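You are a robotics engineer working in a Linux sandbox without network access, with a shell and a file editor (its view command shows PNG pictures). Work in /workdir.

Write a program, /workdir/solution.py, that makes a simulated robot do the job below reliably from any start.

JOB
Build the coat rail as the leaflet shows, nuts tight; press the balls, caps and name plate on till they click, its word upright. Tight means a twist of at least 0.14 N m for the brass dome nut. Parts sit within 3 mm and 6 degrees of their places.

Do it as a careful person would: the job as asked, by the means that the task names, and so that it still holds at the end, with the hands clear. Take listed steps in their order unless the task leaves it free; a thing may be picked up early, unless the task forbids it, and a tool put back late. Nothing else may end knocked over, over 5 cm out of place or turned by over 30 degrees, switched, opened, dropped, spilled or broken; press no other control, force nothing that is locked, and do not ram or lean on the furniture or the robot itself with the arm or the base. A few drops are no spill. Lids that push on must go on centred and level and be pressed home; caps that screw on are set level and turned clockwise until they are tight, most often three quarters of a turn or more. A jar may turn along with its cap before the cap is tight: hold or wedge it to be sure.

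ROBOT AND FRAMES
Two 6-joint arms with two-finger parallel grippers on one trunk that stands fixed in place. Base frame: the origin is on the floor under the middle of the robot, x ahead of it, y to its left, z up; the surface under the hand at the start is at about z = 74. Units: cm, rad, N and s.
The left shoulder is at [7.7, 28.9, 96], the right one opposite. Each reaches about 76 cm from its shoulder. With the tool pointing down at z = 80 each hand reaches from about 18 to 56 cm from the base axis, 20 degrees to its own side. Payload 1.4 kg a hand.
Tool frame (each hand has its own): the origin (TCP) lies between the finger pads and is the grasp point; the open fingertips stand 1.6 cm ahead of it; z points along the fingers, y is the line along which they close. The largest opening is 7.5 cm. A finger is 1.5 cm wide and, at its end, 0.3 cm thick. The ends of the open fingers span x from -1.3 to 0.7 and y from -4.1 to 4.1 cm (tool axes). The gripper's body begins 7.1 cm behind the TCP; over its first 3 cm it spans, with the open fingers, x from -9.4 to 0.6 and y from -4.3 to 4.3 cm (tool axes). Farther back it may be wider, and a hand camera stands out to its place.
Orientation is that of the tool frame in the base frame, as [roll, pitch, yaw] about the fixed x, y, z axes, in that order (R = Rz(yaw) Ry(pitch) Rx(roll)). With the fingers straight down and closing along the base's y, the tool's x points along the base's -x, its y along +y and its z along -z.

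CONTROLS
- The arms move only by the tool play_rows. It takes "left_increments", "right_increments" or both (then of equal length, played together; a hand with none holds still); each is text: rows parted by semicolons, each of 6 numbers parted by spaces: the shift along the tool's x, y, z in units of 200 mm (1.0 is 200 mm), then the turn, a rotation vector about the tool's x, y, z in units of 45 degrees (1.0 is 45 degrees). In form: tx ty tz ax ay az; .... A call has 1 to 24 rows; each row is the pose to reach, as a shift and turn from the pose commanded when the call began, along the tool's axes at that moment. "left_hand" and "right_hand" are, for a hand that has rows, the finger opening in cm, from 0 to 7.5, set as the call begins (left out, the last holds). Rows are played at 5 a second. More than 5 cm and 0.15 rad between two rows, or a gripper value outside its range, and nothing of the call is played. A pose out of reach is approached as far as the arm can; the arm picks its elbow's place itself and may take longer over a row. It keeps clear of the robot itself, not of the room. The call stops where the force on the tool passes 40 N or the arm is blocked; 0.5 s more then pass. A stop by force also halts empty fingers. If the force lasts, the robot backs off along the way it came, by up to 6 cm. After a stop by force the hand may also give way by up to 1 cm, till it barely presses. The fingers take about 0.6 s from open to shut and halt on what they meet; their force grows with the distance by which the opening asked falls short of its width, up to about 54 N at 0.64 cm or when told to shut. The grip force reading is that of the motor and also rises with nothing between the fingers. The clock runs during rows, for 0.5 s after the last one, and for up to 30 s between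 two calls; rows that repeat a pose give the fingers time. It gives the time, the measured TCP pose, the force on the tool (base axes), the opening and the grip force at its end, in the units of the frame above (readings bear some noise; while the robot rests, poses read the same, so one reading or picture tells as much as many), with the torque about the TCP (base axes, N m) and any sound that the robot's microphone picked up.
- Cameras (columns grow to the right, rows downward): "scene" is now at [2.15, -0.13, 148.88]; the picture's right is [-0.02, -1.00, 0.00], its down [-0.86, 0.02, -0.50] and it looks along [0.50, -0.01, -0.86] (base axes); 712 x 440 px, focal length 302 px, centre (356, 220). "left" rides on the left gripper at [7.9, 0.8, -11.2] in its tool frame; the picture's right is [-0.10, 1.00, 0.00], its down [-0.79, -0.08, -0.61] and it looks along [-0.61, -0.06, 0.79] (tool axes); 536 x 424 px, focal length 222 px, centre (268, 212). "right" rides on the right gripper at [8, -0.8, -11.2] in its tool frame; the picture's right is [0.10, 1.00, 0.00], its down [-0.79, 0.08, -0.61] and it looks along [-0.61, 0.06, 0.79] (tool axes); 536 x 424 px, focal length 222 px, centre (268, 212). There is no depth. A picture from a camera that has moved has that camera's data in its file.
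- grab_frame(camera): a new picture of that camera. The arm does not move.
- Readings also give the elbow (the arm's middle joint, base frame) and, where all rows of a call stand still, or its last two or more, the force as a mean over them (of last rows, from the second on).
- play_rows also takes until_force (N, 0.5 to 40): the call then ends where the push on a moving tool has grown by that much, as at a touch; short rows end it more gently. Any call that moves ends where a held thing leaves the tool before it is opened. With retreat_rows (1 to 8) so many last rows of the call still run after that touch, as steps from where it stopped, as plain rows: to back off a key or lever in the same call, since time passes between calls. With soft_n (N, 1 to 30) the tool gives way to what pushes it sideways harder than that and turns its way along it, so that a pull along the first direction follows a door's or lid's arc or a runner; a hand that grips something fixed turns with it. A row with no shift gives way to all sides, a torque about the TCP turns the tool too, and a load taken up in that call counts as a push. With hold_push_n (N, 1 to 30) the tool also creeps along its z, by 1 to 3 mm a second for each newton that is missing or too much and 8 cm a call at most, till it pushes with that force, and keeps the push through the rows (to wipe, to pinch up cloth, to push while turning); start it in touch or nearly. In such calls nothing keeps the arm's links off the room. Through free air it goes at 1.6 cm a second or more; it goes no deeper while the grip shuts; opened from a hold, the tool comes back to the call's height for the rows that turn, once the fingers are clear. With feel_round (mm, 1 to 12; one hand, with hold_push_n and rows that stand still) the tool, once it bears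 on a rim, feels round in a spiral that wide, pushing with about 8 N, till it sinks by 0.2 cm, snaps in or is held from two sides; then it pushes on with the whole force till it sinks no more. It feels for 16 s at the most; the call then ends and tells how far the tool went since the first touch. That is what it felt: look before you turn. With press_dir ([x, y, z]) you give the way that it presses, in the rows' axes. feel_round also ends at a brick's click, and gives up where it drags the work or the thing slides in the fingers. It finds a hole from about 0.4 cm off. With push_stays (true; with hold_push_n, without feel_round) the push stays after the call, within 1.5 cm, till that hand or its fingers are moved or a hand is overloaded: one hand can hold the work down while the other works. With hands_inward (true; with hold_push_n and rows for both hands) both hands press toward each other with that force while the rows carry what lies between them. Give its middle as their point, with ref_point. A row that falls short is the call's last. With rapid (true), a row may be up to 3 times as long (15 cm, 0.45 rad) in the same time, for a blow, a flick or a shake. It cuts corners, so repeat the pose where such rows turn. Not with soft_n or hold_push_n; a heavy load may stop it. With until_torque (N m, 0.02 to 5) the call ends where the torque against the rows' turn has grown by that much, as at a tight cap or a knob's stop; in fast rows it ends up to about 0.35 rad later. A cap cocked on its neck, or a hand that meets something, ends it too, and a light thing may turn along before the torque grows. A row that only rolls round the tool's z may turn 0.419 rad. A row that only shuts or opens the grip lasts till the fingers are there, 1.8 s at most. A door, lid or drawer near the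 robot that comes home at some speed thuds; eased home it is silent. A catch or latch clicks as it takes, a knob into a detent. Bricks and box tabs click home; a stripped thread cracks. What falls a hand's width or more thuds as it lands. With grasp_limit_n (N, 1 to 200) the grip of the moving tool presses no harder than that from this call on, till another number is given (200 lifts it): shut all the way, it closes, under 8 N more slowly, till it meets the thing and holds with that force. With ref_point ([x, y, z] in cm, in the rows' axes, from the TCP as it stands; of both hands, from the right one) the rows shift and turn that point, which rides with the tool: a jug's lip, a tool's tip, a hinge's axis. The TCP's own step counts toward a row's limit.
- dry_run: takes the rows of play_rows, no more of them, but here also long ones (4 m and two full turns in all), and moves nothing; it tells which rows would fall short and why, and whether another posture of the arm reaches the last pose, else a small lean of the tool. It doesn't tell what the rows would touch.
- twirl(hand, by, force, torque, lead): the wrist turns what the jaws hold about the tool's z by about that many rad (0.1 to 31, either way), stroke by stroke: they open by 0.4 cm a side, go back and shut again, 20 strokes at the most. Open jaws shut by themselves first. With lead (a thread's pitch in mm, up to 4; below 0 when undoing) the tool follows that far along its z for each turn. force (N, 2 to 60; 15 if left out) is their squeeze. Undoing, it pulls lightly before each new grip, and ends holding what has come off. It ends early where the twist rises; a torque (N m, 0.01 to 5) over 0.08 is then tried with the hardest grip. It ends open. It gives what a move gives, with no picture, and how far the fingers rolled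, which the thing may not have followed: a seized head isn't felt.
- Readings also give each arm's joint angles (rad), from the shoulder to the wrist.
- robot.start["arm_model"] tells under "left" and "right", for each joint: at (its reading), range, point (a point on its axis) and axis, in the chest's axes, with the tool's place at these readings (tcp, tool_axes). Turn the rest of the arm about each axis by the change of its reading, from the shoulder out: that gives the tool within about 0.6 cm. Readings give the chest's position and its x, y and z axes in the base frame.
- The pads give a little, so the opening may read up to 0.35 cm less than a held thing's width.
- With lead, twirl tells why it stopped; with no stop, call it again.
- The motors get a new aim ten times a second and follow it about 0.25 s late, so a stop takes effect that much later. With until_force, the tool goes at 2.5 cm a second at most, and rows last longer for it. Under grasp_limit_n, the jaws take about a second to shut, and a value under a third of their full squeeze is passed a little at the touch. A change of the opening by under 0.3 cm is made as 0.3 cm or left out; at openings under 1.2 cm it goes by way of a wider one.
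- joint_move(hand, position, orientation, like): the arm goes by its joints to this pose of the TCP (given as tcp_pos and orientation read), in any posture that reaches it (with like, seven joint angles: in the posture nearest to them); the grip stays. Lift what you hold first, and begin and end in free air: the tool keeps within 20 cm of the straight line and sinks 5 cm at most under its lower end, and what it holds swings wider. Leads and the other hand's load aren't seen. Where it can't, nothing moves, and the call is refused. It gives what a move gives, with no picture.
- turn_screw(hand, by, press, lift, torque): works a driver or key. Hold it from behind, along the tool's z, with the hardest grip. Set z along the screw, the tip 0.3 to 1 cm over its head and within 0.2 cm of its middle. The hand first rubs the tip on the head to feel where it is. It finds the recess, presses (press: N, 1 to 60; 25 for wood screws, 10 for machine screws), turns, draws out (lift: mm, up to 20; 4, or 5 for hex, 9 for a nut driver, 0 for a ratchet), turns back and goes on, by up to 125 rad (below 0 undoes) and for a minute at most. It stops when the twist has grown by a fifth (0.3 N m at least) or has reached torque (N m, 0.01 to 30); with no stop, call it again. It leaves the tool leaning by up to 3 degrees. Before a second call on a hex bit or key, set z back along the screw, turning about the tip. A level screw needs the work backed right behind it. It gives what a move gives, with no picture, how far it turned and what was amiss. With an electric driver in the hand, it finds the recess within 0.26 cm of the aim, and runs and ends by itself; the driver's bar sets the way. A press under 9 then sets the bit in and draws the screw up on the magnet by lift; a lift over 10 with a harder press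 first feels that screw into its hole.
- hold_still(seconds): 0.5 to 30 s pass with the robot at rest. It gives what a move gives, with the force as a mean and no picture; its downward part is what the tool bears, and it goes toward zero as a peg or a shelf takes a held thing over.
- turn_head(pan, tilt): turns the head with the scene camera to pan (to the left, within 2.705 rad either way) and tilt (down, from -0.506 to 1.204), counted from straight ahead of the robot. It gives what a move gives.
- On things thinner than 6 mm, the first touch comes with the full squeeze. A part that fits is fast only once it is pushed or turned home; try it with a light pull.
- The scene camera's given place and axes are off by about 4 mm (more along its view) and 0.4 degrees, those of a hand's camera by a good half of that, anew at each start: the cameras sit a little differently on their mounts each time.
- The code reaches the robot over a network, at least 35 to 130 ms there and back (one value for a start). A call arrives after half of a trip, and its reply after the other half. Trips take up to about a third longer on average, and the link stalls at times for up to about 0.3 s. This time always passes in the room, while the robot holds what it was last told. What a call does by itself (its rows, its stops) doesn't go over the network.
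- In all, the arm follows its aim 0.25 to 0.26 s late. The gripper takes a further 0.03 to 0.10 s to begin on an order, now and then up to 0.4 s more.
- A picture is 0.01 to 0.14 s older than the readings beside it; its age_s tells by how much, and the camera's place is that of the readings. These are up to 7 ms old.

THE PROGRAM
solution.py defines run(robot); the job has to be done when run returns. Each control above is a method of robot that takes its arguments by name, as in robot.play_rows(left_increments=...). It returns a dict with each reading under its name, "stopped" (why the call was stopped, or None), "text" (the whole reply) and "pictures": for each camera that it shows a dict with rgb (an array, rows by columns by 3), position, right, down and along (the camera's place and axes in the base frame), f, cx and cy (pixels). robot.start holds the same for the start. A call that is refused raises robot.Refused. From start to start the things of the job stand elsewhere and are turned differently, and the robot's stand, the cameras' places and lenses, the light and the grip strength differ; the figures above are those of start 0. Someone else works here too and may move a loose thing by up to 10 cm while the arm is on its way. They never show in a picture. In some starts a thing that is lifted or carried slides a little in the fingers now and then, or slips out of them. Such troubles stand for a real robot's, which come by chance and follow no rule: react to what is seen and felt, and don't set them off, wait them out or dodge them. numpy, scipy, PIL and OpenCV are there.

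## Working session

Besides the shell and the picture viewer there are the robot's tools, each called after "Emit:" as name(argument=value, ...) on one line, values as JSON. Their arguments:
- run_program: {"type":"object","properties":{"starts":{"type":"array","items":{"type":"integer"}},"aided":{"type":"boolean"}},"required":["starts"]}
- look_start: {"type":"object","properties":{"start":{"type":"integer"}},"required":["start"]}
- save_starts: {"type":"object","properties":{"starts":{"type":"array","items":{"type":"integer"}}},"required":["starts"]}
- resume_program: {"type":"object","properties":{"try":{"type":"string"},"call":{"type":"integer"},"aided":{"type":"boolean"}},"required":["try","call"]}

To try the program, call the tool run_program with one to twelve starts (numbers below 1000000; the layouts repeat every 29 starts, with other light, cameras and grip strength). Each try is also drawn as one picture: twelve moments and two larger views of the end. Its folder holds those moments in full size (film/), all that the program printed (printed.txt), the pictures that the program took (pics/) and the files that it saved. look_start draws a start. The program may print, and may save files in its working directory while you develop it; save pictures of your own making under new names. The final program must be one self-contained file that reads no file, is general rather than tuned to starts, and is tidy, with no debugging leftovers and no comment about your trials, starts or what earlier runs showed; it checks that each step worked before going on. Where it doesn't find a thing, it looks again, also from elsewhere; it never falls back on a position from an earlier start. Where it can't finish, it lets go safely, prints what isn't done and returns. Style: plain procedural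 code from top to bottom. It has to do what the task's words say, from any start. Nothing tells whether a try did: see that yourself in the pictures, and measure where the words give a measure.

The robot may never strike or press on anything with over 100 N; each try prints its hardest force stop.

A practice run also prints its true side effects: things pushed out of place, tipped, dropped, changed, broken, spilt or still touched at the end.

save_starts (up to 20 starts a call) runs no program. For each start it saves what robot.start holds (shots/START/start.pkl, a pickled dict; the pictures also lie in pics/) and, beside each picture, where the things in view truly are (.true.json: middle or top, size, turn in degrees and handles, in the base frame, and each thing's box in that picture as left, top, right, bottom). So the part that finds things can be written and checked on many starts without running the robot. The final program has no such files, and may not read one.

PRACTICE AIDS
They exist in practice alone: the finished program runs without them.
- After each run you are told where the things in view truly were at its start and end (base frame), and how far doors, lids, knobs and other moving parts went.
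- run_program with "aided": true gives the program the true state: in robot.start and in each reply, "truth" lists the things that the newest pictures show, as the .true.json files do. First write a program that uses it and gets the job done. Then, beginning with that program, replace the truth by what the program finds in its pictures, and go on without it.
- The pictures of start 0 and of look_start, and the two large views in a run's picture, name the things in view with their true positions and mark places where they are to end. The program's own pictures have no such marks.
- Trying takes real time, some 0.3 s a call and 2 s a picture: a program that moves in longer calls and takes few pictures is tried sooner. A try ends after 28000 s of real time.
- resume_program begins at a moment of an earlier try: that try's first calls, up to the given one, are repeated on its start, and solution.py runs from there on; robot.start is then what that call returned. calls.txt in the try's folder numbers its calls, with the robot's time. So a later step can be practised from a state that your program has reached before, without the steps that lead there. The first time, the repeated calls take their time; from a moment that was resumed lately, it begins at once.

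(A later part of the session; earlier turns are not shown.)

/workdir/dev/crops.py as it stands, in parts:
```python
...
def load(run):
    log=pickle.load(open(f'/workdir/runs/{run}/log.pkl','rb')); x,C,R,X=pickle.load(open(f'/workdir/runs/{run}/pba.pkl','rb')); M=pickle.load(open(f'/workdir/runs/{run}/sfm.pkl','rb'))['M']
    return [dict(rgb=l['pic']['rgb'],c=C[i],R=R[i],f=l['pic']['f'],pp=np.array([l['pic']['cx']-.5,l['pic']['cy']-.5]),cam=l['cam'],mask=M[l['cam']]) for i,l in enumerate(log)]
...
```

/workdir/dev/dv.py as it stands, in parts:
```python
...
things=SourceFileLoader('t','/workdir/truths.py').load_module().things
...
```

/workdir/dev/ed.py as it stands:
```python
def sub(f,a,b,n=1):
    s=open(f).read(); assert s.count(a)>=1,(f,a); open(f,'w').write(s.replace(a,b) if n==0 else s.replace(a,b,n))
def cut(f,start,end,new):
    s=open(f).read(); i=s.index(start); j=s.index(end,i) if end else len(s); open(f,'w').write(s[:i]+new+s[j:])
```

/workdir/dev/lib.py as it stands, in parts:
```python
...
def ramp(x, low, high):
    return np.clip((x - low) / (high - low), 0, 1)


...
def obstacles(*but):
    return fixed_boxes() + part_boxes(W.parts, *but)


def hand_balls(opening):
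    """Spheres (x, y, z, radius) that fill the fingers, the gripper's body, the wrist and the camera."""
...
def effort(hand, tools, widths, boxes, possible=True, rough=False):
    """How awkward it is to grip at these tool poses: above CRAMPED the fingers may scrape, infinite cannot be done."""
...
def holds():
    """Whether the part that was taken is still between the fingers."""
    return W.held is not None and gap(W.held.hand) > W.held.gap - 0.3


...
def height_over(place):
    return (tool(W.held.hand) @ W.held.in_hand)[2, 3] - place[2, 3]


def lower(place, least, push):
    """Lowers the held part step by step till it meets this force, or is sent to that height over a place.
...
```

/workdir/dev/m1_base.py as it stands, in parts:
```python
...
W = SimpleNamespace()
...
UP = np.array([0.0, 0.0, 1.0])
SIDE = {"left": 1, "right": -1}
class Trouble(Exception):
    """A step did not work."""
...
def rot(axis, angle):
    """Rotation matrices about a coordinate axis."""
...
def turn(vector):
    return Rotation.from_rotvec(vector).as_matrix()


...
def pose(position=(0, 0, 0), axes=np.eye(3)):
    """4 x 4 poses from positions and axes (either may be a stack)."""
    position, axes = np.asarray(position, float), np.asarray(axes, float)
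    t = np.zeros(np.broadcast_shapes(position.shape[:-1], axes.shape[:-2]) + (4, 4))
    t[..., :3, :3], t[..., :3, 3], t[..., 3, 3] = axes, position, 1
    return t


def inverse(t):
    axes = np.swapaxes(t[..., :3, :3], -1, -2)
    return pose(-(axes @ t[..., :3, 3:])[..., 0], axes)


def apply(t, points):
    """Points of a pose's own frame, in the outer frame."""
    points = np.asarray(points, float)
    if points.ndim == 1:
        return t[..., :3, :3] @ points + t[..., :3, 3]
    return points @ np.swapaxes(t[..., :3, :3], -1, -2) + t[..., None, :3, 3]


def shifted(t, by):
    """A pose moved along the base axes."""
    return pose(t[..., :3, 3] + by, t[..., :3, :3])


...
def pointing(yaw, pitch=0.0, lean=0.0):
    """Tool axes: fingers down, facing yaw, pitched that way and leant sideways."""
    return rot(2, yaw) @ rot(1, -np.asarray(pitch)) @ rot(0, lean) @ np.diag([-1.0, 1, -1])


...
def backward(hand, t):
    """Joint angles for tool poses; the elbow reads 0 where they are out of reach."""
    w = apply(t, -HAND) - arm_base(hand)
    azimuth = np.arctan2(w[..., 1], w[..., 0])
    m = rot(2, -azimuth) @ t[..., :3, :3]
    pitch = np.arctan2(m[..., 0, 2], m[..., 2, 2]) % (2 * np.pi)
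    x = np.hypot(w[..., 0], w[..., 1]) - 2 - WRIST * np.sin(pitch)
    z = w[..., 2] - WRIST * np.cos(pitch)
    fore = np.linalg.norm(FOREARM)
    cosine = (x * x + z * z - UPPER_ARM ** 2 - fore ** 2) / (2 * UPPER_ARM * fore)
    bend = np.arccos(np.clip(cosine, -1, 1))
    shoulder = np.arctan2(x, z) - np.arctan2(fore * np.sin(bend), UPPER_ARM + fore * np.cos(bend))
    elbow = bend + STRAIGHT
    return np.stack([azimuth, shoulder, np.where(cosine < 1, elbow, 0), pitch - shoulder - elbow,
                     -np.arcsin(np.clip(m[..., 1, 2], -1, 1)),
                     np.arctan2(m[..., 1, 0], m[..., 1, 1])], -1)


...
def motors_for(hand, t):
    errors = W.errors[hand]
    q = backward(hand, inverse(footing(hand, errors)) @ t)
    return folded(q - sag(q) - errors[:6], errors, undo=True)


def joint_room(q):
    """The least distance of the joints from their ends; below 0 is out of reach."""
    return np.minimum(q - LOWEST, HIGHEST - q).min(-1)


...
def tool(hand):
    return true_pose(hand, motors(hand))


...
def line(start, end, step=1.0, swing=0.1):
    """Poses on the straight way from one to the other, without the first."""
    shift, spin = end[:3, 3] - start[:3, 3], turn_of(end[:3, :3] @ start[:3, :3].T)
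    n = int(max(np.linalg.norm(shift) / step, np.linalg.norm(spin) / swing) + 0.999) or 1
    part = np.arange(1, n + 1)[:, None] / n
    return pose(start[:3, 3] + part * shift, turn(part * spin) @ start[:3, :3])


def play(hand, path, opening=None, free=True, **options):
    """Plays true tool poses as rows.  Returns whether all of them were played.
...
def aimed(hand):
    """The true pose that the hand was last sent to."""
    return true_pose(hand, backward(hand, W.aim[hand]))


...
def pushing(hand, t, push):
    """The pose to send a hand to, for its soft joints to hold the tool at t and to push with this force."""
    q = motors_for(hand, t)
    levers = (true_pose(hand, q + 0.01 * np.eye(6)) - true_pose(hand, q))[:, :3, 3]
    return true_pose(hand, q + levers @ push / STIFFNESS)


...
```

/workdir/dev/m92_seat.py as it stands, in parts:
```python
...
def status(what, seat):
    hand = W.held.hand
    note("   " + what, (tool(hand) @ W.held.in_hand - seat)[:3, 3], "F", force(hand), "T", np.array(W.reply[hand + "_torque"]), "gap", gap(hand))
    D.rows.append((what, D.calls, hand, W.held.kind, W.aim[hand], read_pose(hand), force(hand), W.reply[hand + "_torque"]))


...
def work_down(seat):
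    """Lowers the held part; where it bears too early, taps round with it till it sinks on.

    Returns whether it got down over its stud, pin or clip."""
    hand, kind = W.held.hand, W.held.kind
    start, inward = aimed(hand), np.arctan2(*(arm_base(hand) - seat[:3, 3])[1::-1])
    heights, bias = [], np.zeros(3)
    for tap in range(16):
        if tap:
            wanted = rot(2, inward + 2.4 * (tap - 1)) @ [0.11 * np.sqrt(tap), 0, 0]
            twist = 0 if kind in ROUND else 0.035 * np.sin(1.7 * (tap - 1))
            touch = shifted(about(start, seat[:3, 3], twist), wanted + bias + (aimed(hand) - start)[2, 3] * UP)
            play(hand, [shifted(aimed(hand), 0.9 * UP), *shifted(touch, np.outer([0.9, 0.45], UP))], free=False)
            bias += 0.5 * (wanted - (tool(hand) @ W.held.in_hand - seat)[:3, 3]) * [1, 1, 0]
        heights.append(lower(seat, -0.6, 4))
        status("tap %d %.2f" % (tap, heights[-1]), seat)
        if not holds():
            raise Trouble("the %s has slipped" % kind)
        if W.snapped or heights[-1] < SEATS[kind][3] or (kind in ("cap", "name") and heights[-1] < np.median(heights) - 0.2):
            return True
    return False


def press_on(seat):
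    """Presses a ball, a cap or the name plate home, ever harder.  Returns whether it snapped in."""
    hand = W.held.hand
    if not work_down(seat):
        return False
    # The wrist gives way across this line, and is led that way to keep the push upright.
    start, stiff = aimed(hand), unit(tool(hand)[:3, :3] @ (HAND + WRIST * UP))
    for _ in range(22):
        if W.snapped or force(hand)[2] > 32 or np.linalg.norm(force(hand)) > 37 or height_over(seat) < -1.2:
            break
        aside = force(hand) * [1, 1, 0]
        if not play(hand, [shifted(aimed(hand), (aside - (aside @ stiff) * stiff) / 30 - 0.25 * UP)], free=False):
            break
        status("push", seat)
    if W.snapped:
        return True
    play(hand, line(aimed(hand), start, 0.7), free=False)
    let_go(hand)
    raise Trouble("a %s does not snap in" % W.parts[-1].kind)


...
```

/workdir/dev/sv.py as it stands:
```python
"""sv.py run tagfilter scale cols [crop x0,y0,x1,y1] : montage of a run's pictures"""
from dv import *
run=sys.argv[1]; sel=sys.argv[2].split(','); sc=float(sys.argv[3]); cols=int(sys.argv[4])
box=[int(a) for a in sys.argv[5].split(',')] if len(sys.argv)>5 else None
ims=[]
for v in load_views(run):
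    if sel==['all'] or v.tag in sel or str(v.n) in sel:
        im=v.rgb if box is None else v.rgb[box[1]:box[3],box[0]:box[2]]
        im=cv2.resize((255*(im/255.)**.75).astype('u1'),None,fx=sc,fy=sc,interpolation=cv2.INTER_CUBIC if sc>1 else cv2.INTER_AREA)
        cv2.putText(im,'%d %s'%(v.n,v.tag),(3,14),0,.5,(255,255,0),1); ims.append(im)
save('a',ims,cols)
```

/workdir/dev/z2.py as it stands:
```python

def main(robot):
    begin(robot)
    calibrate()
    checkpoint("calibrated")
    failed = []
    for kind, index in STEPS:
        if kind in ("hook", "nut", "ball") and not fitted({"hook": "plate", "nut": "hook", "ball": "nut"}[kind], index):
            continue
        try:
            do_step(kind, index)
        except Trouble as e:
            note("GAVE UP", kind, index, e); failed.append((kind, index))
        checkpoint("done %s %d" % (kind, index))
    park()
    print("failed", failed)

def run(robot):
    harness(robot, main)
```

Emit:
run_program(starts=[13,6,4,12,3,5], aided=true)

```text
start 13: the program ran to its end; ended at 389 s after 340 calls; force stops 0; side effects: cr name is still touched; picture: runs/033_start13/film.png
truly, at the start (base frame, cm): red back plate middle [30.9, 21.3, 75.7], turned -89.0 degrees; swan neck hook middle [39.3, 45.0, 77.3], turned 164.0 degrees; yellow back plate middle [30.6, 35.3, 75.7], turned -89.0 degrees; swan neck hook middle [30.5, 69.2, 77.3], turned -46.0 degrees; green back plate middle [31.0, 14.3, 75.7], turned -89.0 degrees; swan neck hook middle [70.0, 53.3, 77.3], turned -84.0 degrees; blue back plate middle [30.8, 28.3, 75.7], turned -89.0 degrees; swan neck hook middle [47.5, 55.6, 77.3], turned 19.0 degrees; brass dome nut middle [36.3, 12.9, 75.1], turned -46.0 degrees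; white ball middle [36.4, -30.7, 75.0], turned 10.0 degrees; brass dome nut middle [26.1, -4.8, 74.9], turned -23.0 degrees; white ball middle [34.4, -0.2, 75.0], turned 111.0 degrees; brass dome nut middle [36.4, 3.9, 74.9], turned -169.0 degrees; white ball middle [29.6, 2.4, 75.0], turned 25.0 degrees; brass dome nut middle [47.1, -4.4, 75.3], turned -160.0 degrees; white ball middle [34.6, -16.3, 75.9], turned 40.0 degrees
truly, at the end (base frame, cm): red back plate middle [30.9, 21.3, 75.7], turned -89.0 degrees; swan neck hook middle [39.3, 45.0, 77.3], turned 164.0 degrees; yellow back plate middle [30.6, 35.3, 75.7], turned -89.0 degrees; swan neck hook middle [30.5, 69.2, 77.3], turned -46.0 degrees; green back plate middle [31.0, 14.3, 75.7], turned -89.0 degrees; blue back plate middle [30.8, 28.3, 75.7], turned -89.0 degrees; swan neck hook middle [47.5, 55.6, 77.3], turned 19.0 degrees; brass dome nut middle [36.3, 12.9, 75.1], turned -46.0 degrees; white ball middle [36.4, -30.7, 75.0], turned 10.0 degrees; brass dome nut middle [26.1, -4.8, 74.9], turned -23.0 degrees; white ball middle [34.4, -0.2, 75.0], turned 111.0 degrees; brass dome nut middle [36.4, 3.9, 74.9], turned -169.0 degrees; white ball middle [29.6, 2.4, 75.0], turned 25.0 degrees; brass dome nut middle [47.1, -4.4, 75.3], turned -160.0 degrees; white ball middle [34.6, -16.3, 75.9], turned 40.0 degrees; copper cover cap middle [43.2, -23.3, 76.3], turned -90.0 degrees

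start 6: the program ran to its end; ended at 155 s after 85 calls; force stops 0; side effects: none; picture: runs/033_start6/film.png
truly, at the start (base frame, cm): red back plate middle [29.8, 30.5, 75.7], turned -87.0 degrees; swan neck hook middle [37.9, 63.0, 77.3], turned 147.0 degrees; yellow back plate middle [29.1, 44.4, 75.7], turned -87.0 degrees; swan neck hook middle [28.9, 59.3, 77.3], turned -93.0 degrees; green back plate middle [30.1, 23.5, 75.7], turned -87.0 degrees; swan neck hook middle [29.6, 53.1, 77.3], turned 83.0 degrees; blue back plate middle [29.5, 37.5, 75.7], turned -87.0 degrees; swan neck hook middle [62.5, 75.8, 77.3], turned -113.0 degrees; brass dome nut middle [30.4, -1.4, 74.9], turned 1.0 degrees; white ball middle [31.1, -15.7, 75.0], turned 48.0 degrees; brass dome nut middle [53.2, -17.3, 74.9], turned -37.0 degrees; white ball middle [61.6, -13.5, 75.2], turned 66.0 degrees; brass dome nut middle [29.2, 17.9, 75.1], turned 84.0 degrees; white ball middle [40.2, 28.5, 75.0], turned -22.0 degrees; brass dome nut middle [31.9, 2.8, 74.9], turned 91.0 degrees; white ball middle [62.9, -6.2, 75.0], turned 126.0 degrees
truly, at the end (base frame, cm): red back plate middle [29.8, 30.5, 75.7], turned -87.0 degrees; swan neck hook middle [37.9, 63.0, 77.3], turned 147.0 degrees; swan neck hook middle [28.9, 59.3, 77.3], turned -93.0 degrees; green back plate middle [30.1, 23.5, 75.7], turned -87.0 degrees; swan neck hook middle [29.6, 53.1, 77.3], turned 83.0 degrees; blue back plate middle [29.5, 37.5, 75.7], turned -87.0 degrees; swan neck hook middle [62.5, 75.8, 77.3], turned -113.0 degrees; brass dome nut middle [30.4, -1.4, 74.9], turned 1.0 degrees; white ball middle [31.1, -15.7, 75.0], turned 48.0 degrees; brass dome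 nut middle [53.2, -17.3, 74.9], turned -37.0 degrees; white ball middle [61.6, -13.5, 75.2], turned 66.0 degrees; brass dome nut middle [29.2, 17.9, 75.1], turned 84.0 degrees; white ball middle [40.2, 28.5, 75.0], turned -22.0 degrees; brass dome nut middle [31.9, 2.8, 74.9], turned 91.0 degrees; white ball middle [62.9, -6.2, 75.0], turned 126.0 degrees; copper cover cap middle [49.4, -10.3, 76.3], turned -93.0 degrees
CRASH File "solution.py", line 2237, in harness
    main(_Proxy(robot))
    ~~~~^^^^^^^^^^^^^^^
  File "solution.py", line 2315, in main
    grasp(part, way)
    ~~~~~^^^^^^^^^^^
  File "solution.py", line 1749, in grasp
    raise Trouble("a %s has moved" % part.kind)
<run_path>.Trouble: a name has moved

start 4: the program ran to its end; ended at 417 s after 347 calls; force stops 0; side effects: cr name is still touched; picture: runs/033_start4/film.png
truly, at the start (base frame, cm): red back plate middle [38.4, 28.7, 75.7], turned -90.0 degrees; swan neck hook middle [35.6, 55.3, 77.3], turned -6.0 degrees; yellow back plate middle [38.4, 42.7, 75.7], turned -90.0 degrees; swan neck hook middle [51.3, 58.9, 77.3], turned -28.0 degrees; green back plate middle [38.4, 21.7, 75.7], turned -90.0 degrees; swan neck hook middle [57.6, 70.8, 77.3], turned 165.0 degrees; blue back plate middle [38.4, 35.7, 75.7], turned -90.0 degrees; swan neck hook middle [43.5, 73.1, 77.3], turned -71.0 degrees; brass dome nut middle [30.7, 23.5, 74.9], turned 69.0 degrees; white ball middle [65.5, 4.5, 75.0], turned 158.0 degrees; brass dome nut middle [34.7, 11.0, 74.9], turned 73.0 degrees; white ball middle [43.5, 13.0, 75.0], turned 17.0 degrees; brass dome nut middle [42.9, -17.8, 74.9], turned -76.0 degrees; white ball middle [65.1, -15.5, 75.0], turned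 76.0 degrees; brass dome nut middle [64.2, 8.9, 74.9], turned -95.0 degrees; white ball middle [51.4, -21.3, 75.0], turned -140.0 degrees
truly, at the end (base frame, cm): red back plate middle [38.4, 28.7, 75.7], turned -90.0 degrees; swan neck hook middle [35.6, 55.3, 77.3], turned -6.0 degrees; yellow back plate middle [38.4, 42.7, 75.7], turned -90.0 degrees; green back plate middle [38.4, 21.7, 75.7], turned -90.0 degrees; swan neck hook middle [57.6, 70.8, 77.3], turned 165.0 degrees; blue back plate middle [38.4, 35.7, 75.7], turned -90.0 degrees; swan neck hook middle [43.5, 73.1, 77.3], turned -71.0 degrees; brass dome nut middle [30.7, 23.5, 74.9], turned 69.0 degrees; white ball middle [65.5, 4.5, 75.0], turned 158.0 degrees; brass dome nut middle [34.7, 11.0, 74.9], turned 73.0 degrees; white ball middle [43.5, 13.0, 75.0], turned 17.0 degrees; brass dome nut middle [42.9, -17.8, 74.9], turned -76.0 degrees; white ball middle [65.1, -15.5, 75.0], turned 76.0 degrees; brass dome nut middle [64.2, 8.9, 74.9], turned -95.0 degrees; white ball middle [51.4, -21.3, 75.0], turned -140.0 degrees; copper cover cap middle [51.6, -14.5, 76.3], turned -94.0 degrees

start 12: the program ran to its end; ended at 381 s after 326 calls; force stops 0; side effects: cr name is still touched; picture: runs/033_start12/film.png
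truly, at the start (base frame, cm): red back plate middle [31.5, 27.2, 75.7], turned -89.0 degrees; swan neck hook middle [33.5, 65.0, 77.3], turned 29.0 degrees; yellow back plate middle [31.1, 41.2, 75.7], turned -89.0 degrees; swan neck hook middle [54.3, 59.6, 77.3], turned 94.0 degrees; green back plate middle [31.6, 20.2, 75.7], turned -89.0 degrees; swan neck hook middle [31.3, 76.9, 77.3], turned 96.0 degrees; blue back plate middle [31.3, 34.2, 75.7], turned -89.0 degrees; swan neck hook middle [45.0, 67.8, 77.3], turned 10.0 degrees; brass dome nut middle [50.3, 4.6, 74.9], turned 136.0 degrees; white ball middle [61.2, -12.0, 75.9], turned -62.0 degrees; brass dome nut middle [50.7, -19.4, 74.9], turned 8.0 degrees; white ball middle [41.7, -3.0, 75.9], turned 109.0 degrees; brass dome nut middle [29.3, -15.3, 74.9], turned 37.0 degrees; white ball middle [57.5, 23.7, 75.0], turned -113.0 degrees; brass dome nut middle [31.4, -5.2, 74.9], turned -4.0 degrees; white ball middle [39.7, 25.4, 75.0], turned 8.0 degrees
truly, at the end (base frame, cm): red back plate middle [31.5, 27.2, 75.7], turned -89.0 degrees; swan neck hook middle [33.5, 65.0, 77.3], turned 29.0 degrees; yellow back plate middle [31.1, 41.2, 75.7], turned -89.0 degrees; green back plate middle [31.6, 20.2, 75.7], turned -89.0 degrees; swan neck hook middle [31.3, 76.9, 77.3], turned 96.0 degrees; blue back plate middle [31.3, 34.2, 75.7], turned -89.0 degrees; swan neck hook middle [45.0, 67.8, 77.3], turned 10.0 degrees; brass dome nut middle [50.3, 4.6, 74.9], turned 136.0 degrees; white ball middle [61.2, -12.0, 75.9], turned -62.0 degrees; brass dome nut middle [50.7, -19.4, 74.9], turned 8.0 degrees; white ball middle [41.7, -3.0, 75.9], turned 109.0 degrees; brass dome nut middle [29.3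, -15.3, 74.9], turned 37.0 degrees; white ball middle [57.5, 23.7, 75.0], turned -113.0 degrees; brass dome nut middle [31.4, -5.2, 74.9], turned -4.0 degrees; white ball middle [39.7, 25.4, 75.0], turned 8.0 degrees; copper cover cap middle [53.6, -11.3, 76.3], turned -98.0 degrees

start 3: the program ran to its end; ended at 191 s after 126 calls; force stops 0; side effects: cr name is still touched; picture: runs/033_start3/film.png
truly, at the start (base frame, cm): red back plate middle [34.4, 26.1, 75.7], turned -92.0 degrees; swan neck hook middle [35.0, 58.3, 77.3], turned -82.0 degrees; yellow back plate middle [34.9, 40.1, 75.7], turned -92.0 degrees; green back plate middle [34.2, 19.1, 75.7], turned -92.0 degrees; swan neck hook middle [31.9, 49.9, 77.3], turned -58.0 degrees; blue back plate middle [34.6, 33.1, 75.7], turned -92.0 degrees; swan neck hook middle [58.8, 57.7, 77.3], turned 3.0 degrees; brass dome nut middle [36.3, -23.3, 74.9], turned 174.0 degrees; white ball middle [26.6, -5.3, 75.0], turned -32.0 degrees; brass dome nut middle [44.9, -2.3, 75.7], turned 127.0 degrees; white ball middle [51.3, -21.5, 75.0], turned 38.0 degrees; brass dome nut middle [30.6, 5.4, 74.9], turned -149.0 degrees; white ball middle [59.1, 24.7, 75.0], turned 120.0 degrees; brass dome nut middle [31.1, 0.1, 74.9], turned -44.0 degrees; white ball middle [59.1, 10.1, 75.0], turned -117.0 degrees; copper cover cap middle [46.6, -14.4, 76.3], turned -91.0 degrees
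truly, at the end (base frame, cm): red back plate middle [34.4, 26.1, 75.7], turned -92.0 degrees; swan neck hook middle [35.0, 58.3, 77.3], turned -82.0 degrees; yellow back plate middle [34.9, 40.1, 75.7], turned -92.0 degrees; swan neck hook middle [41.0, 67.9, 77.3], turned -158.0 degrees; green back plate middle [34.2, 19.1, 75.7], turned -92.0 degrees; swan neck hook middle [31.9, 49.9, 77.3], turned -58.0 degrees; blue back plate middle [34.6, 33.1, 75.7], turned -92.0 degrees; brass dome nut middle [36.3, -23.3, 74.9], turned 174.0 degrees; white ball middle [26.6, -5.3, 75.0], turned -32.0 degrees; brass dome nut middle [44.9, -2.3, 75.7], turned 127.0 degrees; white ball middle [51.3, -21.5, 75.0], turned 38.0 degrees; brass dome nut middle [30.6, 5.4, 74.9], turned -149.0 degrees; white ball middle [59.1, 24.7, 75.0], turned 120.0 degrees; brass dome nut middle [31.1, 0.1, 74.9], turned -44.0 degrees; white ball middle [59.1, 10.1, 75.0], turned -117.0 degrees; copper cover cap middle [46.6, -14.4, 76.3], turned -91.0 degrees

start 5: the program ran to its end; ended at 384 s after 337 calls; force stops 0; side effects: cr name is still touched; picture: runs/033_start5/film.png
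truly, at the start (base frame, cm): red back plate middle [29.2, 15.9, 75.7], turned -87.0 degrees; swan neck hook middle [48.1, 46.0, 77.3], turned 71.0 degrees; yellow back plate middle [28.6, 29.8, 75.7], turned -87.0 degrees; swan neck hook middle [55.4, 22.6, 77.3], turned 40.0 degrees; green back plate middle [29.6, 8.9, 75.7], turned -87.0 degrees; swan neck hook middle [59.9, 44.7, 77.3], turned -93.0 degrees; blue back plate middle [28.9, 22.9, 75.7], turned -87.0 degrees; swan neck hook middle [30.7, 42.6, 77.3], turned 10.0 degrees; brass dome nut middle [26.8, -28.1, 74.9], turned -165.0 degrees; white ball middle [19.4, 5.5, 75.0], turned 136.0 degrees; brass dome nut middle [20.1, -11.4, 74.9], turned -146.0 degrees; white ball middle [26.4, -20.9, 75.0], turned 142.0 degrees; brass dome nut middle [39.1, -16.4, 76.1], turned 180.0 degrees; white ball middle [32.1, -10.2, 75.0], turned -50.0 degrees; brass dome nut middle [28.5, 0.0, 74.8], turned 42.0 degrees; white ball middle [27.5, -9.7, 75.0], turned -169.0 degrees
truly, at the end (base frame, cm): red back plate middle [29.2, 15.9, 75.7], turned -87.0 degrees; yellow back plate middle [28.6, 29.8, 75.7], turned -87.0 degrees; swan neck hook middle [55.4, 22.6, 77.3], turned 40.0 degrees; green back plate middle [29.6, 8.9, 75.7], turned -87.0 degrees; blue back plate middle [28.9, 22.9, 75.7], turned -87.0 degrees; swan neck hook middle [30.7, 42.6, 77.3], turned 10.0 degrees; brass dome nut middle [26.8, -28.1, 74.9], turned -165.0 degrees; white ball middle [19.4, 5.5, 75.0], turned 136.0 degrees; brass dome nut middle [20.1, -11.4, 74.9], turned -146.0 degrees; white ball middle [26.4, -20.9, 75.0], turned 142.0 degrees; brass dome nut middle [39.1, -16.4, 76.1], turned 180.0 degrees; white ball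 middle [32.1, -10.2, 75.0], turned -50.0 degrees; brass dome nut middle [28.5, 0.0, 74.8], turned 42.0 degrees; white ball middle [27.5, -9.7, 75.0], turned -169.0 degrees; copper cover cap middle [49.0, -29.4, 76.3], turned -104.0 degrees; copper cover cap middle [57.1, -19.8, 76.3], turned -104.0 degrees
```

```bash
cd /workdir/runs; for s in 13 4 12 5 3; do echo == $s; grep -h "TOP\|RESULT" 033_start$s/log.txt | cut -d' ' -f3- | awk '{printf "%s | ", $0} NR%2==1{print ""}' | sed 's/RESULT//g; s/False//g; s/pitch//g; s/yaw//g' | cut -c1-170; done; tail -12 033_start6/log.txt | cut -c1-200
```

```text
== 13
TOP 0.263 | 
 2.500 2 1 1 h -0.26 [-0.079 -0.266]  90  20  2.480 |  2.500 2 -1 1 h -0.23 [-0.03  -0.236]  90  20  2.480 | 
 2.500 2 -1 -1 h -0.22 [0.131 0.084]  91  20  2.480 |  2.500 2 1 -1 h 0.05 [0.218 0.133]  91  20  2.480 | 
 1.200 1 1 1 h -0.03 [ 0.291 -0.197]  90  20  2.480 |  1.200 1 -1 1 h -0.28 [ 0.04  -0.129]  91  20  2.480 | 
 1.200 1 -1 -1 h -0.21 [0.118 0.03 ]  91  20  2.480 |  1.200 1 1 -1 h -0.25 [0.058 0.035]  91  21  2.480 | 
 4 2 1 1 h -0.23 [-0.075 -0.314]  90  21  2.480 |  4 2 -1 1 h -0.18 [ 0.076 -0.253]  91  21  2.480 | 
 4 2 -1 -1 h -0.24 [0.091 0.097]  90  20  2.480 |  4 2 1 -1 h -0.02 [0.263 0.288]  90  20  2.480 | 
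 2.500 0.500 1 1 h -0.25 [-0.012 -0.227]  90  21  2.480 |  2.500 0.500 -1 1 h -0.23 [ 0.097 -0.224]  91  21  2.480 | 
 2.500 0.500 -1 -1 h -0.27 [0.156 0.146]  91  20  2.480 |  2.500 0.500 1 -1 h -0.20 [0.138 0.089]  91  21  2.480 | 
 1.200 2.500 1 1 h -0.02 [0.269 0.087]  90  21  2.480 |  1.200 2.500 -1 1 h -0.22 [ 0.097 -0.154]  90  21  2.480 | 
 1.200 2.500 -1 -1 h -0.01 [-0.073  0.168]  90  21  2.480 |  1.200 2.500 1 -1 h 0.01 [ 1.12  -0.243]  90  21  2.480 | 
== 4
TOP 0.274 | 
 2.500 2 1 1 h -0.29 [-0.115 -0.041]  -90  20  2.510 |  2.500 2 -1 1 h -0.28 [-0.005  0.023]  -90  20  2.510 | 
 2.500 2 -1 -1 h -0.23 [0.048 0.361]  -89  20  2.510 |  2.500 2 1 -1 h -0.29 [-0.082  0.339]  -89  20  2.510 | 
 1.200 1 1 1 h -0.34 [-0.123  0.002]  -89  20  2.510 |  1.200 1 -1 1 h -0.31 [-0.059  0.024]  -89  20  2.510 | 
 1.200 1 -1 -1 h -0.29 [-0.041  0.298]  -89  20  2.510 |  1.200 1 1 -1 h -0.03 [-0.145  0.19 ]  -89  20  2.510 | 
 4 2 1 1 h -0.26 [-0.124 -0.073]  -90  20  2.510 |  4 2 -1 1 h -0.29 [ 0.033 -0.037]  -90  20  2.510 | 
 4 2 -1 -1 h -0.29 [0.075 0.492]  -90  21  2.510 |  4 2 1 -1 h -0.24 [-0.076  0.417]  -90  20  2.510 | 
 2.500 0.500 1 1 h -0.29 [-0.189  0.143]  -90  20  2.510 |  2.500 0.500 -1 1 h -0.25 [0.035 0.033]  -90  20  2.510 | 
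 2.500 0.500 -1 -1 h -0.26 [0.043 0.315]  -89  20  2.510 |  2.500 0.500 1 -1 h -0.10 [-0.077  0.251]  -89  20  2.510 | 
 1.200 2.500 1 1 h -0.03 [0.101 0.08 ]  -90  20  2.510 |  1.200 2.500 -1 1 h -0.26 [0.022 0.039]  -90  20  2.510 | 
 1.200 2.500 -1 -1 h -0.21 [-0.002  0.336]  -90  20  2.510 |  1.200 2.500 1 -1 h -0.06 [-0.078  0.201]  -89  20  2.510 | 
== 12
TOP 0.394 | 
 2.500 2 1 1 h -0.21 [-0.218 -0.118]  0  2  5.520 |  2.500 2 -1 1 h -0.26 [-0.1   -0.169]  -0  1  5.520 | 
 2.500 2 -1 -1 h -0.29 [-0.058  0.004]  0  1  5.520 |  2.500 2 1 -1 h 0.02 [0.121 0.037]  0  2  5.520 | 
 1.200 1 1 1 h -0.02 [0.49  0.019]  0  1  5.520 |  1.200 1 -1 1 h -0.21 [-0.067 -0.183]  -0  1  5.520 | 
 1.200 1 -1 -1 h -0.20 [-0.082  0.181]  0  1  5.520 |  1.200 1 1 -1 h -0.05 [0.181 0.041]  0  1  5.520 | 
 4 2 1 1 h -0.31 [-0.207 -0.218]  -0  1  5.520 |  4 2 -1 1 h -0.24 [-0.084 -0.091]  0  1  5.520 | 
 4 2 -1 -1 h -0.20 [-0.104  0.157]  0  1  5.520 |  4 2 1 -1 h -0.29 [-0.207  0.223]  0  1  5.520 | 
 2.500 0.500 1 1 h -0.34 [-0.257 -0.133]  -0  1  5.520 |  2.500 0.500 -1 1 h -0.25 [-0.091 -0.17 ]  -0  1  5.520 | 
 2.500 0.500 -1 -1 h -0.21 [-0.081  0.191]  0  2  5.520 |  2.500 0.500 1 -1 h -0.22 [-0.202  0.23 ]  -0  1  5.520 | 
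 1.200 2.500 1 1 h -0.04 [0.224 0.403]  -0  1  5.520 |  1.200 2.500 -1 1 h -0.27 [-0.223 -0.064]  -0  2  5.520 | 
 1.200 2.500 -1 -1 h -0.05 [-0.179 -0.058]  0  2  5.520 |  1.200 2.500 1 -1 h -0.06 [0.211 0.144]  0  1  5.520 | 
== 5
TOP 0.205 | 
 2.500 2 1 1 h -0.27 [-0.166 -0.235]  -91  20  2.490 |  2.500 2 -1 1 h -0.22 [ 0.014 -0.246]  -90  20  2.490 | 
 2.500 2 -1 -1 h -0.19 [0.054 0.06 ]  -90  20  2.490 |  2.500 2 1 -1 h -0.26 [-0.108 -0.053]  -90  20  2.490 | 
 1.200 1 1 1 h -0.01 [-0.126 -0.114]  -90  18  2.490 |  1.200 1 -1 1 h 0.04 [0.149 0.052]  -90  18  2.490 | 
 1.200 1 -1 -1 h -0.27 [0.005 0.007]  -90  18  2.490 |  1.200 1 1 -1 h -0.04 [ 0.093 -0.059]  -90  18  2.490 | 
 4 2 1 1 h -0.22 [-0.207 -0.297]  -90  17  2.490 |  4 2 -1 1 h -0.11 [-0.021 -0.283]  -90  17  2.490 | 
 4 2 -1 -1 h -0.27 [0.063 0.103]  -90  18  2.490 |  4 2 1 -1 h -0.29 [-0.044  0.076]  -90  18  2.490 | 
 2.500 0.500 1 1 h -0.26 [-0.156 -0.213]  -90  17  2.490 |  2.500 0.500 -1 1 h -0.22 [-0.03  -0.205]  -90  17  2.490 | 
 2.500 0.500 -1 -1 h -0.27 [ 0.057 -0.043]  -90  17  2.490 |  2.500 0.500 1 -1 h -0.32 [-0.078 -0.004]  -90  17  2.490 | 
 1.200 2.500 1 1 h 0.01 [0.005 0.296]  -90  16  2.490 |  1.200 2.500 -1 1 h 0.01 [-0.034 -0.125]  -90  16  2.490 | 
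 1.200 2.500 -1 -1 h -0.27 [-0.003  0.024]  -90  17  2.490 |  1.200 2.500 1 -1 h -0.00 [ 0.136 -0.171]  -90  17  2.490 | 
== 3
TOP 0.149 | 
 2.500 2 1 1 h -0.28 [-0.013 -0.314]  90  20 True 2.460 | 
[85 155] Traceback (most recent call last):
  File "solution.py", line 2237, in harness
    main(_Proxy(robot))
    ~~~~^^^^^^^^^^^^^^^
  File "solution.py", line 2315, in main
    grasp(part, way)
    ~~~~~^^^^^^^^^^^
  File "solution.py", line 1749, in grasp
    raise Trouble("a %s has moved" % part.kind)
<run_path>.Trouble: a name has moved

[85 155] END cpu 35 real 214
```

```bash
cd /workdir/dev; export OMP_NUM_THREADS=1 OPENBLAS_NUM_THREADS=1
python3 - <<'E'
import re,numpy as np
for s in (13,4,12,5):
    L=open('/workdir/runs/033_start%d/log.txt'%s).read()
    out=[]
    for m in re.finditer(r'touch \[([^\]]*)\].*?flat \[([^\]]*)\].*?rest \[([^\]]*)\].*?RESULT (\S+) \S+ \S+ \S+ h (\S+)',L,re.S):
        a,b,c=(float(m[i].split()[2]) for i in (1,2,3))
        if float(m[4])>2: out.append('%s:%.2f/%.2f'%(m[5],b-a,c-a))
    print(s,*sorted(out))
E
grep -n "examine\|plan\|over\|truth" ../runs/033_start6/log.txt | cut -c1-170; python3 sv.py 033_start6 examine,over 1 2
```

```text
13 -0.02:-0.13/-0.07 -0.18:-0.18/-0.14 -0.20:-0.21/-0.23 -0.22:-0.19/-0.25 -0.23:-0.18/-0.20 -0.23:-0.21/-0.22 -0.23:-0.22/-0.21 -0.24:-0.17/-0.24 -0.25:-0.25/-0.25 -0.26:-0.27/-0.30 -0.27:-0.22/-0.27 0.05:-0.02/0.03
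4 -0.10:-0.07/-0.05 -0.23:-0.27/-0.23 -0.24:-0.21/-0.17 -0.25:-0.16/-0.17 -0.26:-0.20/-0.24 -0.26:-0.25/-0.22 -0.28:-0.23/-0.23 -0.29:-0.18/-0.19 -0.29:-0.20/-0.25 -0.29:-0.20/-0.25 -0.29:-0.21/-0.23 -0.29:-0.26/-0.24
12 -0.20:-0.21/-0.18 -0.21:-0.15/-0.15 -0.21:-0.18/-0.15 -0.22:-0.21/-0.19 -0.24:-0.18/-0.18 -0.25:-0.22/-0.22 -0.26:-0.24/-0.26 -0.29:-0.20/-0.24 -0.29:-0.24/-0.25 -0.31:-0.25/-0.25 -0.34:-0.24/-0.27 0.02:-0.03/-0.00
5 -0.11:-0.02/-0.04 -0.19:-0.22/-0.18 -0.22:-0.12/-0.21 -0.22:-0.17/-0.15 -0.22:-0.17/-0.19 -0.26:-0.20/-0.23 -0.26:-0.25/-0.20 -0.27:-0.23/-0.24 -0.27:-0.24/-0.24 -0.27:-0.25/-0.22 -0.29:-0.32/-0.30 -0.32:-0.28/-0.28
4:[76 139] examine left name [57.994 24.897 74.5  ] -> [57.832 24.835 74.428] tilt 0 yaw -7 [0.959 0.949 0.956]
5:[76 139] plan left direct 2.770 3.450 yaw -97 pitch 20 [2.6]
7:[85 155]    over [-0.01   0.     0.002] 0.016
```

View /workdir/v/a.png

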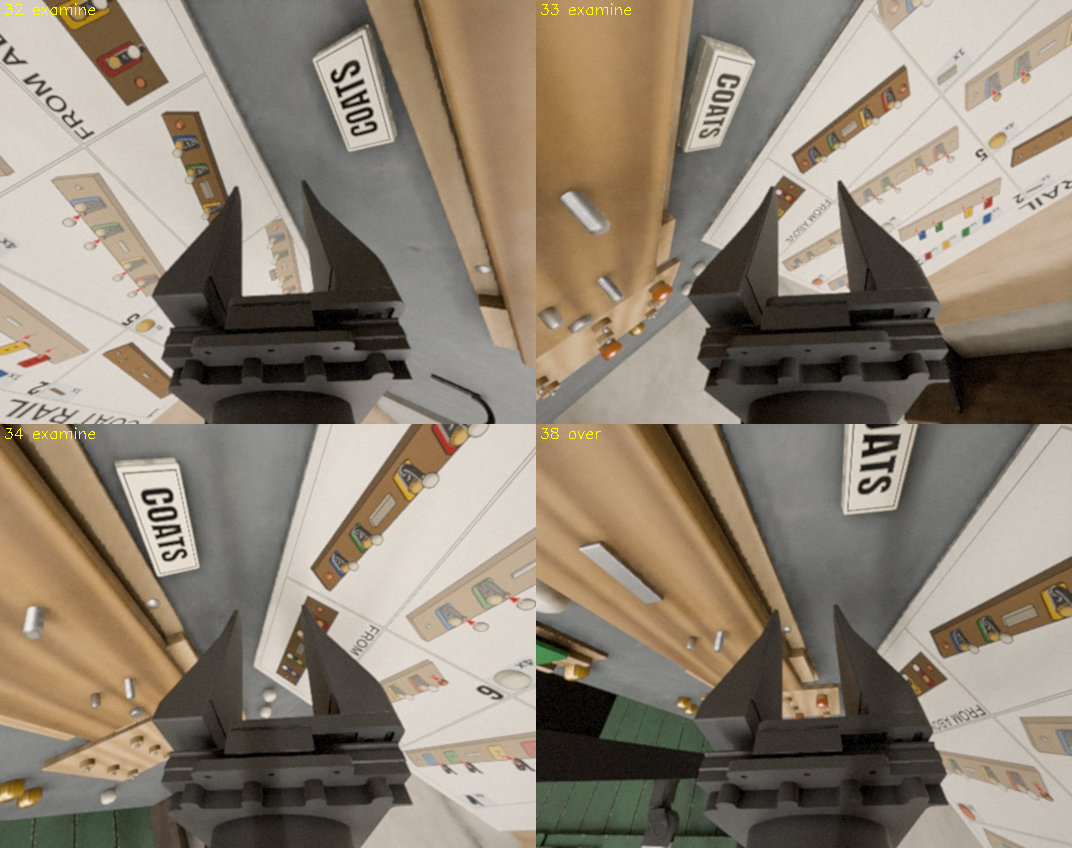

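```bash
cd /workdir/dev; export OMP_NUM_THREADS=1 OPENBLAS_NUM_THREADS=1; python3 - <<'E'
from ed import *
sub('m1_base.py','''    """Joint angles for tool poses; the elbow reads 0 where they are out of reach."""''','''    """Joint angles for tool poses; the arm is stretched out where they are out of reach."""''')
sub('m1_base.py','''np.stack([azimuth, shoulder, np.where(cosine < 1, elbow, 0), pitch''','''np.stack([azimuth, shoulder, elbow, pitch''')
sub('m92_seat.py','''def press_on(seat):
    """Presses a ball, a cap or the name plate home, ever harder.  Returns whether it snapped in."""
    hand = W.held.hand
    if not work_down(seat):
        return False
''','''def catch_clip(seat):
    """Sets the name plate down tilted, draws it till a corner of its hollow catches the clip, and lays it flat.

    Returns whether it sank over the clip."""
    hand, grip = W.held.hand, inverse(W.held.in_hand)
    corners = np.array([(-1, 1, 0), (1, 1, 0), (-1, -1, 0), (1, -1, 0)])
    tilted_over = seat @ pose(0.35 * corners + 0.8 * UP, turn(corners[:, [1, 0, 2]] * [-0.04, 0.12, 0])) @ grip
    cost = effort(hand, shifted(tilted_over, -0.4 * UP), W.held.grip.width, obstacles())
    for i in np.argsort(cost)[:max((cost < cost.min() + 4).sum(), 1)]:
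        inward = -seat[:3, :3] @ corners[i]
        play(hand, [shifted(aimed(hand), 0.9 * UP), shifted(tilted_over[i], 0.3 * UP), tilted_over[i]])
        play(hand, [tilted_over[i]])
        height, start = lower(seat, -0.3, 2.5), tool(hand)
        shares = np.minimum(np.arange(8) / 6, 1)
        play(hand, [pushing(hand, shifted(start, 0.45 * k * inward), 3.3 * k * inward - UP) for k in shares], free=False)
        flat = pose((tool(hand) @ W.held.in_hand)[:3, 3] - 0.2 * UP, seat[:3, :3]) @ grip
        play(hand, [pushing(hand, t, 2.2 * inward - 4 * UP) for t in line(tool(hand), flat, 1, 0.04)], free=False)
        play(hand, [pushing(hand, pose(tool(hand)[:3, 3], flat[:3, :3]), -4 * UP)], free=False)
        status("catch %d %.2f %.2f" % (i, height, height_over(seat)), seat)
        if not holds():
            raise Trouble("the name has slipped")
        if W.snapped or height_over(seat) < height - 0.11:
            return True
    return False


def press_on(seat):
    """Presses a ball, a cap or the name plate home, ever harder.  Returns whether it snapped in."""
    hand = W.held.hand
    if not (catch_clip if W.held.kind == "name" else work_down)(seat):
        return False
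''')
sub('m92_seat.py','''(kind in ("cap", "name") and heights[-1] < np.median(heights) - 0.2)''','''(kind == "cap" and heights[-1] < np.median(heights[:-1] or 0) - 0.2)''')
E
./build.sh z2.py
for s in 1 8; do grep -A6 "done cap 1" ../runs/032_start$s/log.txt | cut -c1-170; done; python3 -c "
from dv import *
for s in range(29):
    T=things(s)
    print(s,[ (np.round(a['centre'],1).tolist(),a['yaw'],a['tilt']) for a in T if 'name' in a['name']] if isinstance(T,list) else T.keys())
" | head -32; cat t14.py
```

```text
[1335 2128] CHECKPOINT done cap 1 call 1335 cpu 116 real 4140
[1346 2152] examine left name [66.427  2.116 74.5  ] -> [66.173  1.982 74.43 ] tilt 0 yaw 14 [0.946 0.948 0.914]
[1346 2152] TROUBLE a name cannot be gripped
[1353 2162]    rail [ 0.044  0.075 -0.043] -0.003 [0.405 0.323 0.389] [ 2.321 -0.694 -0.443]
[1353 2162] check name 0 [0.1   0.333 0.761] [-0.049  0.02  -0.014] [0.046 0.077 0.018]
[1362 2182] examine left name [66.427  2.116 74.5  ] -> [66.152  2.072 74.519] tilt 0 yaw 14 [0.947 0.909 0.93 ]
[1362 2182] TROUBLE a name cannot be gripped
[1498 2341] CHECKPOINT done cap 1 call 1498 cpu 159 real 4375
[1507 2364] examine left name [68.386  3.287 74.5  ] -> [68.366  3.48  74.641] tilt 0 yaw -10 [0.942 0.924 0.921]
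[1507 2364] TROUBLE a name cannot be gripped
[1514 2375]    rail [-0.009  0.016  0.074] -0.003 [0.461 0.384 0.328] [-2.408  1.833  1.918]
[1514 2375] check name 0 [ 0.254 -0.06   0.927] [-0.007  0.005  0.003] [0.189 0.024 0.057]
[1524 2396] examine left name [68.386  3.287 74.5  ] -> [68.204  3.406 74.795] tilt 0 yaw -10 [0.911 0.903 0.928]
[1524 2396] TROUBLE a name cannot be gripped
0 []
1 []
2 []
3 []
4 []
5 []
6 []
7 []
8 []
9 []
10 []
11 []
12 []
13 []
14 []
15 []
16 []
17 []
18 []
19 []
20 []
21 []
22 []
23 []
24 []
25 []
26 []
27 []
28 []
from t47 import *
for s in sys.argv[1].split(','):
    run=sorted(glob.glob('/workdir/runs/02[389]_start%s'%s))[-1].split('/')[-1]; load_state(run); W.rng=np.random.default_rng(0); W.whim=0; W.held=None
    T=things(int(s)); out=[]; t0=time.time()
    W.parts=[p for p in W.parts if p.kind not in ('nut','ball')]
    for a in T:
        for kind in ('nut','ball'):
            if kind in a['name']: W.parts.append(SimpleNamespace(kind=kind,colour=None,pose=tilted(kind,np.array(a['centre']),rot(2,np.radians(a['yaw']))@rot(1,np.radians(a['tilt']))@UP)))
    for kind,k in STEPS:
        if kind=='ball' and not fitted('hook',k): out.append('nohook'); continue
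        local=on_rail(kind,k); seat=W.rail@local
        cands=sorted([p for p in W.parts if p.kind==kind and (kind!='plate' or p.colour==PLATES[k])],key=lambda p:np.linalg.norm((p.pose-seat)[:3,3]))
        txt='' if cands else 'none'
        for p in cands[:1]:
            bl=in_the_way(p)
            for b in bl:
                txt+='[aside %s]'%b.kind; b.pose=resting(b.kind,np.eye(3),free_spots(b.kind,obstacles())[0][0])
            ok,t=simulate(p,seat); txt+=t
            W.parts=without(W.parts,p); p.pose,p.index,p.on_rail=seat,k,local; W.fitted.append(p)
        m=re.search(r'\(([\d.]+)\)$',txt) if (re:=__import__('re')) else None
        if not m or float(m[1])>3 or 'aside' in txt or len(txt)>14: out.append('%s%d:%s'%(kind,k,txt))
    print(s,'rail %.0f,%.0f'%tuple(W.rail[:2,3]),' '.join(out),'%.0fs'%(time.time()-t0),flush=True)
```

```bash
cd /workdir/dev; export OMP_NUM_THREADS=1 OPENBLAS_NUM_THREADS=1; cat ../truths.py | head -30; cat t47.py; cat > t58.py <<'E'
from dv import *
import json,glob
W.errors={h:np.zeros(17) for h in SIDE}
rng=np.random.default_rng(0); n=60000
ax=pointing(rng.uniform(-.3,.3,n),rng.uniform(.6,1.6,n))@rot(2,rng.uniform(-2,2,n))
B=hand_balls(0)
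for z in (74.3,75,76,78,80.5):
    tip=np.array([0,0,1.6])
    t=pose([0,0,z],ax)@pose(-tip)
    low=(apply(t,B[:,:3])[...,2]-B[:,3]-.5*ramp(B[:,2],-1,-10))[:,B[:,2]<1].min(1)
    tt=t[low>74.1]
    best=None
    for r in np.arange(66,80,.25):
        T=shifted(tt,[6+r,30,0]); q=motors_for('left',T); ok=(joint_room(q)>0.04)
        if ok.any(): best=(r,ok.sum(),np.degrees(np.arccos(-tt[ok][:,2,2])).mean().round(),np.degrees(np.abs(q[ok][:,5])).mean().round())
    print(z,best)
for s in range(29):
    T={}
    for f in glob.glob('/workdir/shots/%d/pics/*.true.json'%s):
        for a in json.load(open(f)): T[a['name'],tuple(np.round(a['centre']))]=a
    out=[]
    for a in T.values():
        c=a['centre']; r=min(np.hypot(c[0]-6,c[1]-y) for y in (30,-30))
        if r>(63 if 'hook' not in a['name'] else 66) and any(k in a['name'] for k in ('nut','ball','hook','name','cap','back')): out.append('%s r%.1f (%.0f,%.0f) y%d t%d'%(a['name'].split()[-1],r,c[0],c[1],a['yaw'],a.get('tilt',0)))
    print(s,' | '.join(out))
E
python3 t58.py
```

```text
import json
def things(s):
    out=[]
    for c in ['scene','left','right']:
        for t in json.load(open(f'/workdir/shots/{s}/pics/000_{c}.true.json'))['things']:
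            if not any(o['name']==t['name'] and o['centre']==t['centre'] for o in out): out.append(t)
    return out
if __name__=='__main__':
    names=set()
    for s in list(range(32))+[58]:
        T=things(s)
        print('==',s)
        for n in sorted(set(t['name'] for t in T)):
            names.add(n)
            if 'plate' in n and 'back' in n and 'red' not in n: continue
            print('  ',n[-5:],' '.join(f"({t['centre'][0]:.0f},{t['centre'][1]:.0f},{t['centre'][2]:.1f}"+(f" y{t['yaw']:.0f}" if 'hook' in n or 'plate' in n else '')+(f" T{t['tilt']}" if t['tilt'] else '')+")" for t in T if t['name']==n))
    print(names)
from dv import *
import glob
def simulate(p,seat,n=8):
    txt=''
    for k in range(n):
        w=plan(p,seat,SIDE)
        if w is None: return False,txt+' FAIL(%.0f,%.0f T%.0f Y%.0f)'%(*p.pose[:2,3],np.degrees(np.arccos(min(p.pose[2,2],1))),np.degrees(yaw_of(p.pose)))
        txt+=w.hand[0].upper()+{1.2:'c',.95:'n'}.get(w.grip.width[0],'')
        if w.places is None: return True,txt+'%d'%np.round(np.degrees(np.arctan2(-w.grip.pose[0,2,0],-w.grip.pose[0,2,2])))+'(%.1f)'%w.cost
        tools,c,_=put_effort(w.hand,w.places,w.grip,obstacles(p)); c=c[:,0]+w.onward
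        if not np.isfinite(c.min()): return False,txt+' NOPUT'
        P=w.places[c.argmin()]; kind=p.kind; ax=P[:3,2]*[1,1,abs(P[2,2])>.5] if kind in ROUND else None
        if kind in ROUND and abs(P[2,2])>.5: ax=ax*UP+1e-9
        p.pose=resting(kind,tilted(kind,np.zeros(3),ax)[:3,:3],apply(P,MIDDLE[kind])*[1,1,0]+TABLE*UP) if kind in ROUND else P
    return False,txt+' LOOP'
if __name__=='__main__':
  print(len(GRIPS['hook']))
  for run,call in (('029_start23',421),('029_start28',None)):
    load_state(run,call); W.whim=0; W.held=None; rng=np.random.default_rng(1); base=[p for p in W.parts]
    for i in range(12):
        while True:
            c=np.array([rng.uniform(24,62),rng.uniform(-40,75),TABLE])
            t=resting('hook',rot(2,rng.uniform(0,6.3))@RESTS['hook'][rng.integers(1,3)],c)
            W.parts=base
            if np.linalg.norm((c-arm_base(nearest_hand(c)))[:2])<62 and clearance(pose(.3*UP),part_balls('hook',t),obstacles())>0.1: break
        p=SimpleNamespace(kind='hook',colour=None,pose=t); W.parts=base+[p]; t0=time.time()
        print(c[:2].round(),'r%.0f'%np.linalg.norm((c-arm_base(nearest_hand(c)))[:2]),simulate(p,W.rail@on_rail('hook',3))[1],'%.0fs'%(time.time()-t0),flush=True)
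74.3 (np.float64(75.25), np.int64(6), np.float64(62.0), np.float64(94.0))
75 (np.float64(75.75), np.int64(84), np.float64(66.0), np.float64(86.0))
76 (np.float64(76.5), np.int64(42), np.float64(72.0), np.float64(86.0))
78 (np.float64(77.0), np.int64(676), np.float64(77.0), np.float64(87.0))
80.5 (np.float64(77.5), np.int64(1365), np.float64(80.0), np.float64(83.0))Traceback (most recent call last):
  File "/workdir/dev/t58.py", line 20, in <module>
    for a in json.load(open(f)): T[a['name'],tuple(np.round(a['centre']))]=a
                                   ~^^^^^^^^
TypeError: string indices must be integers, not 'str'
```

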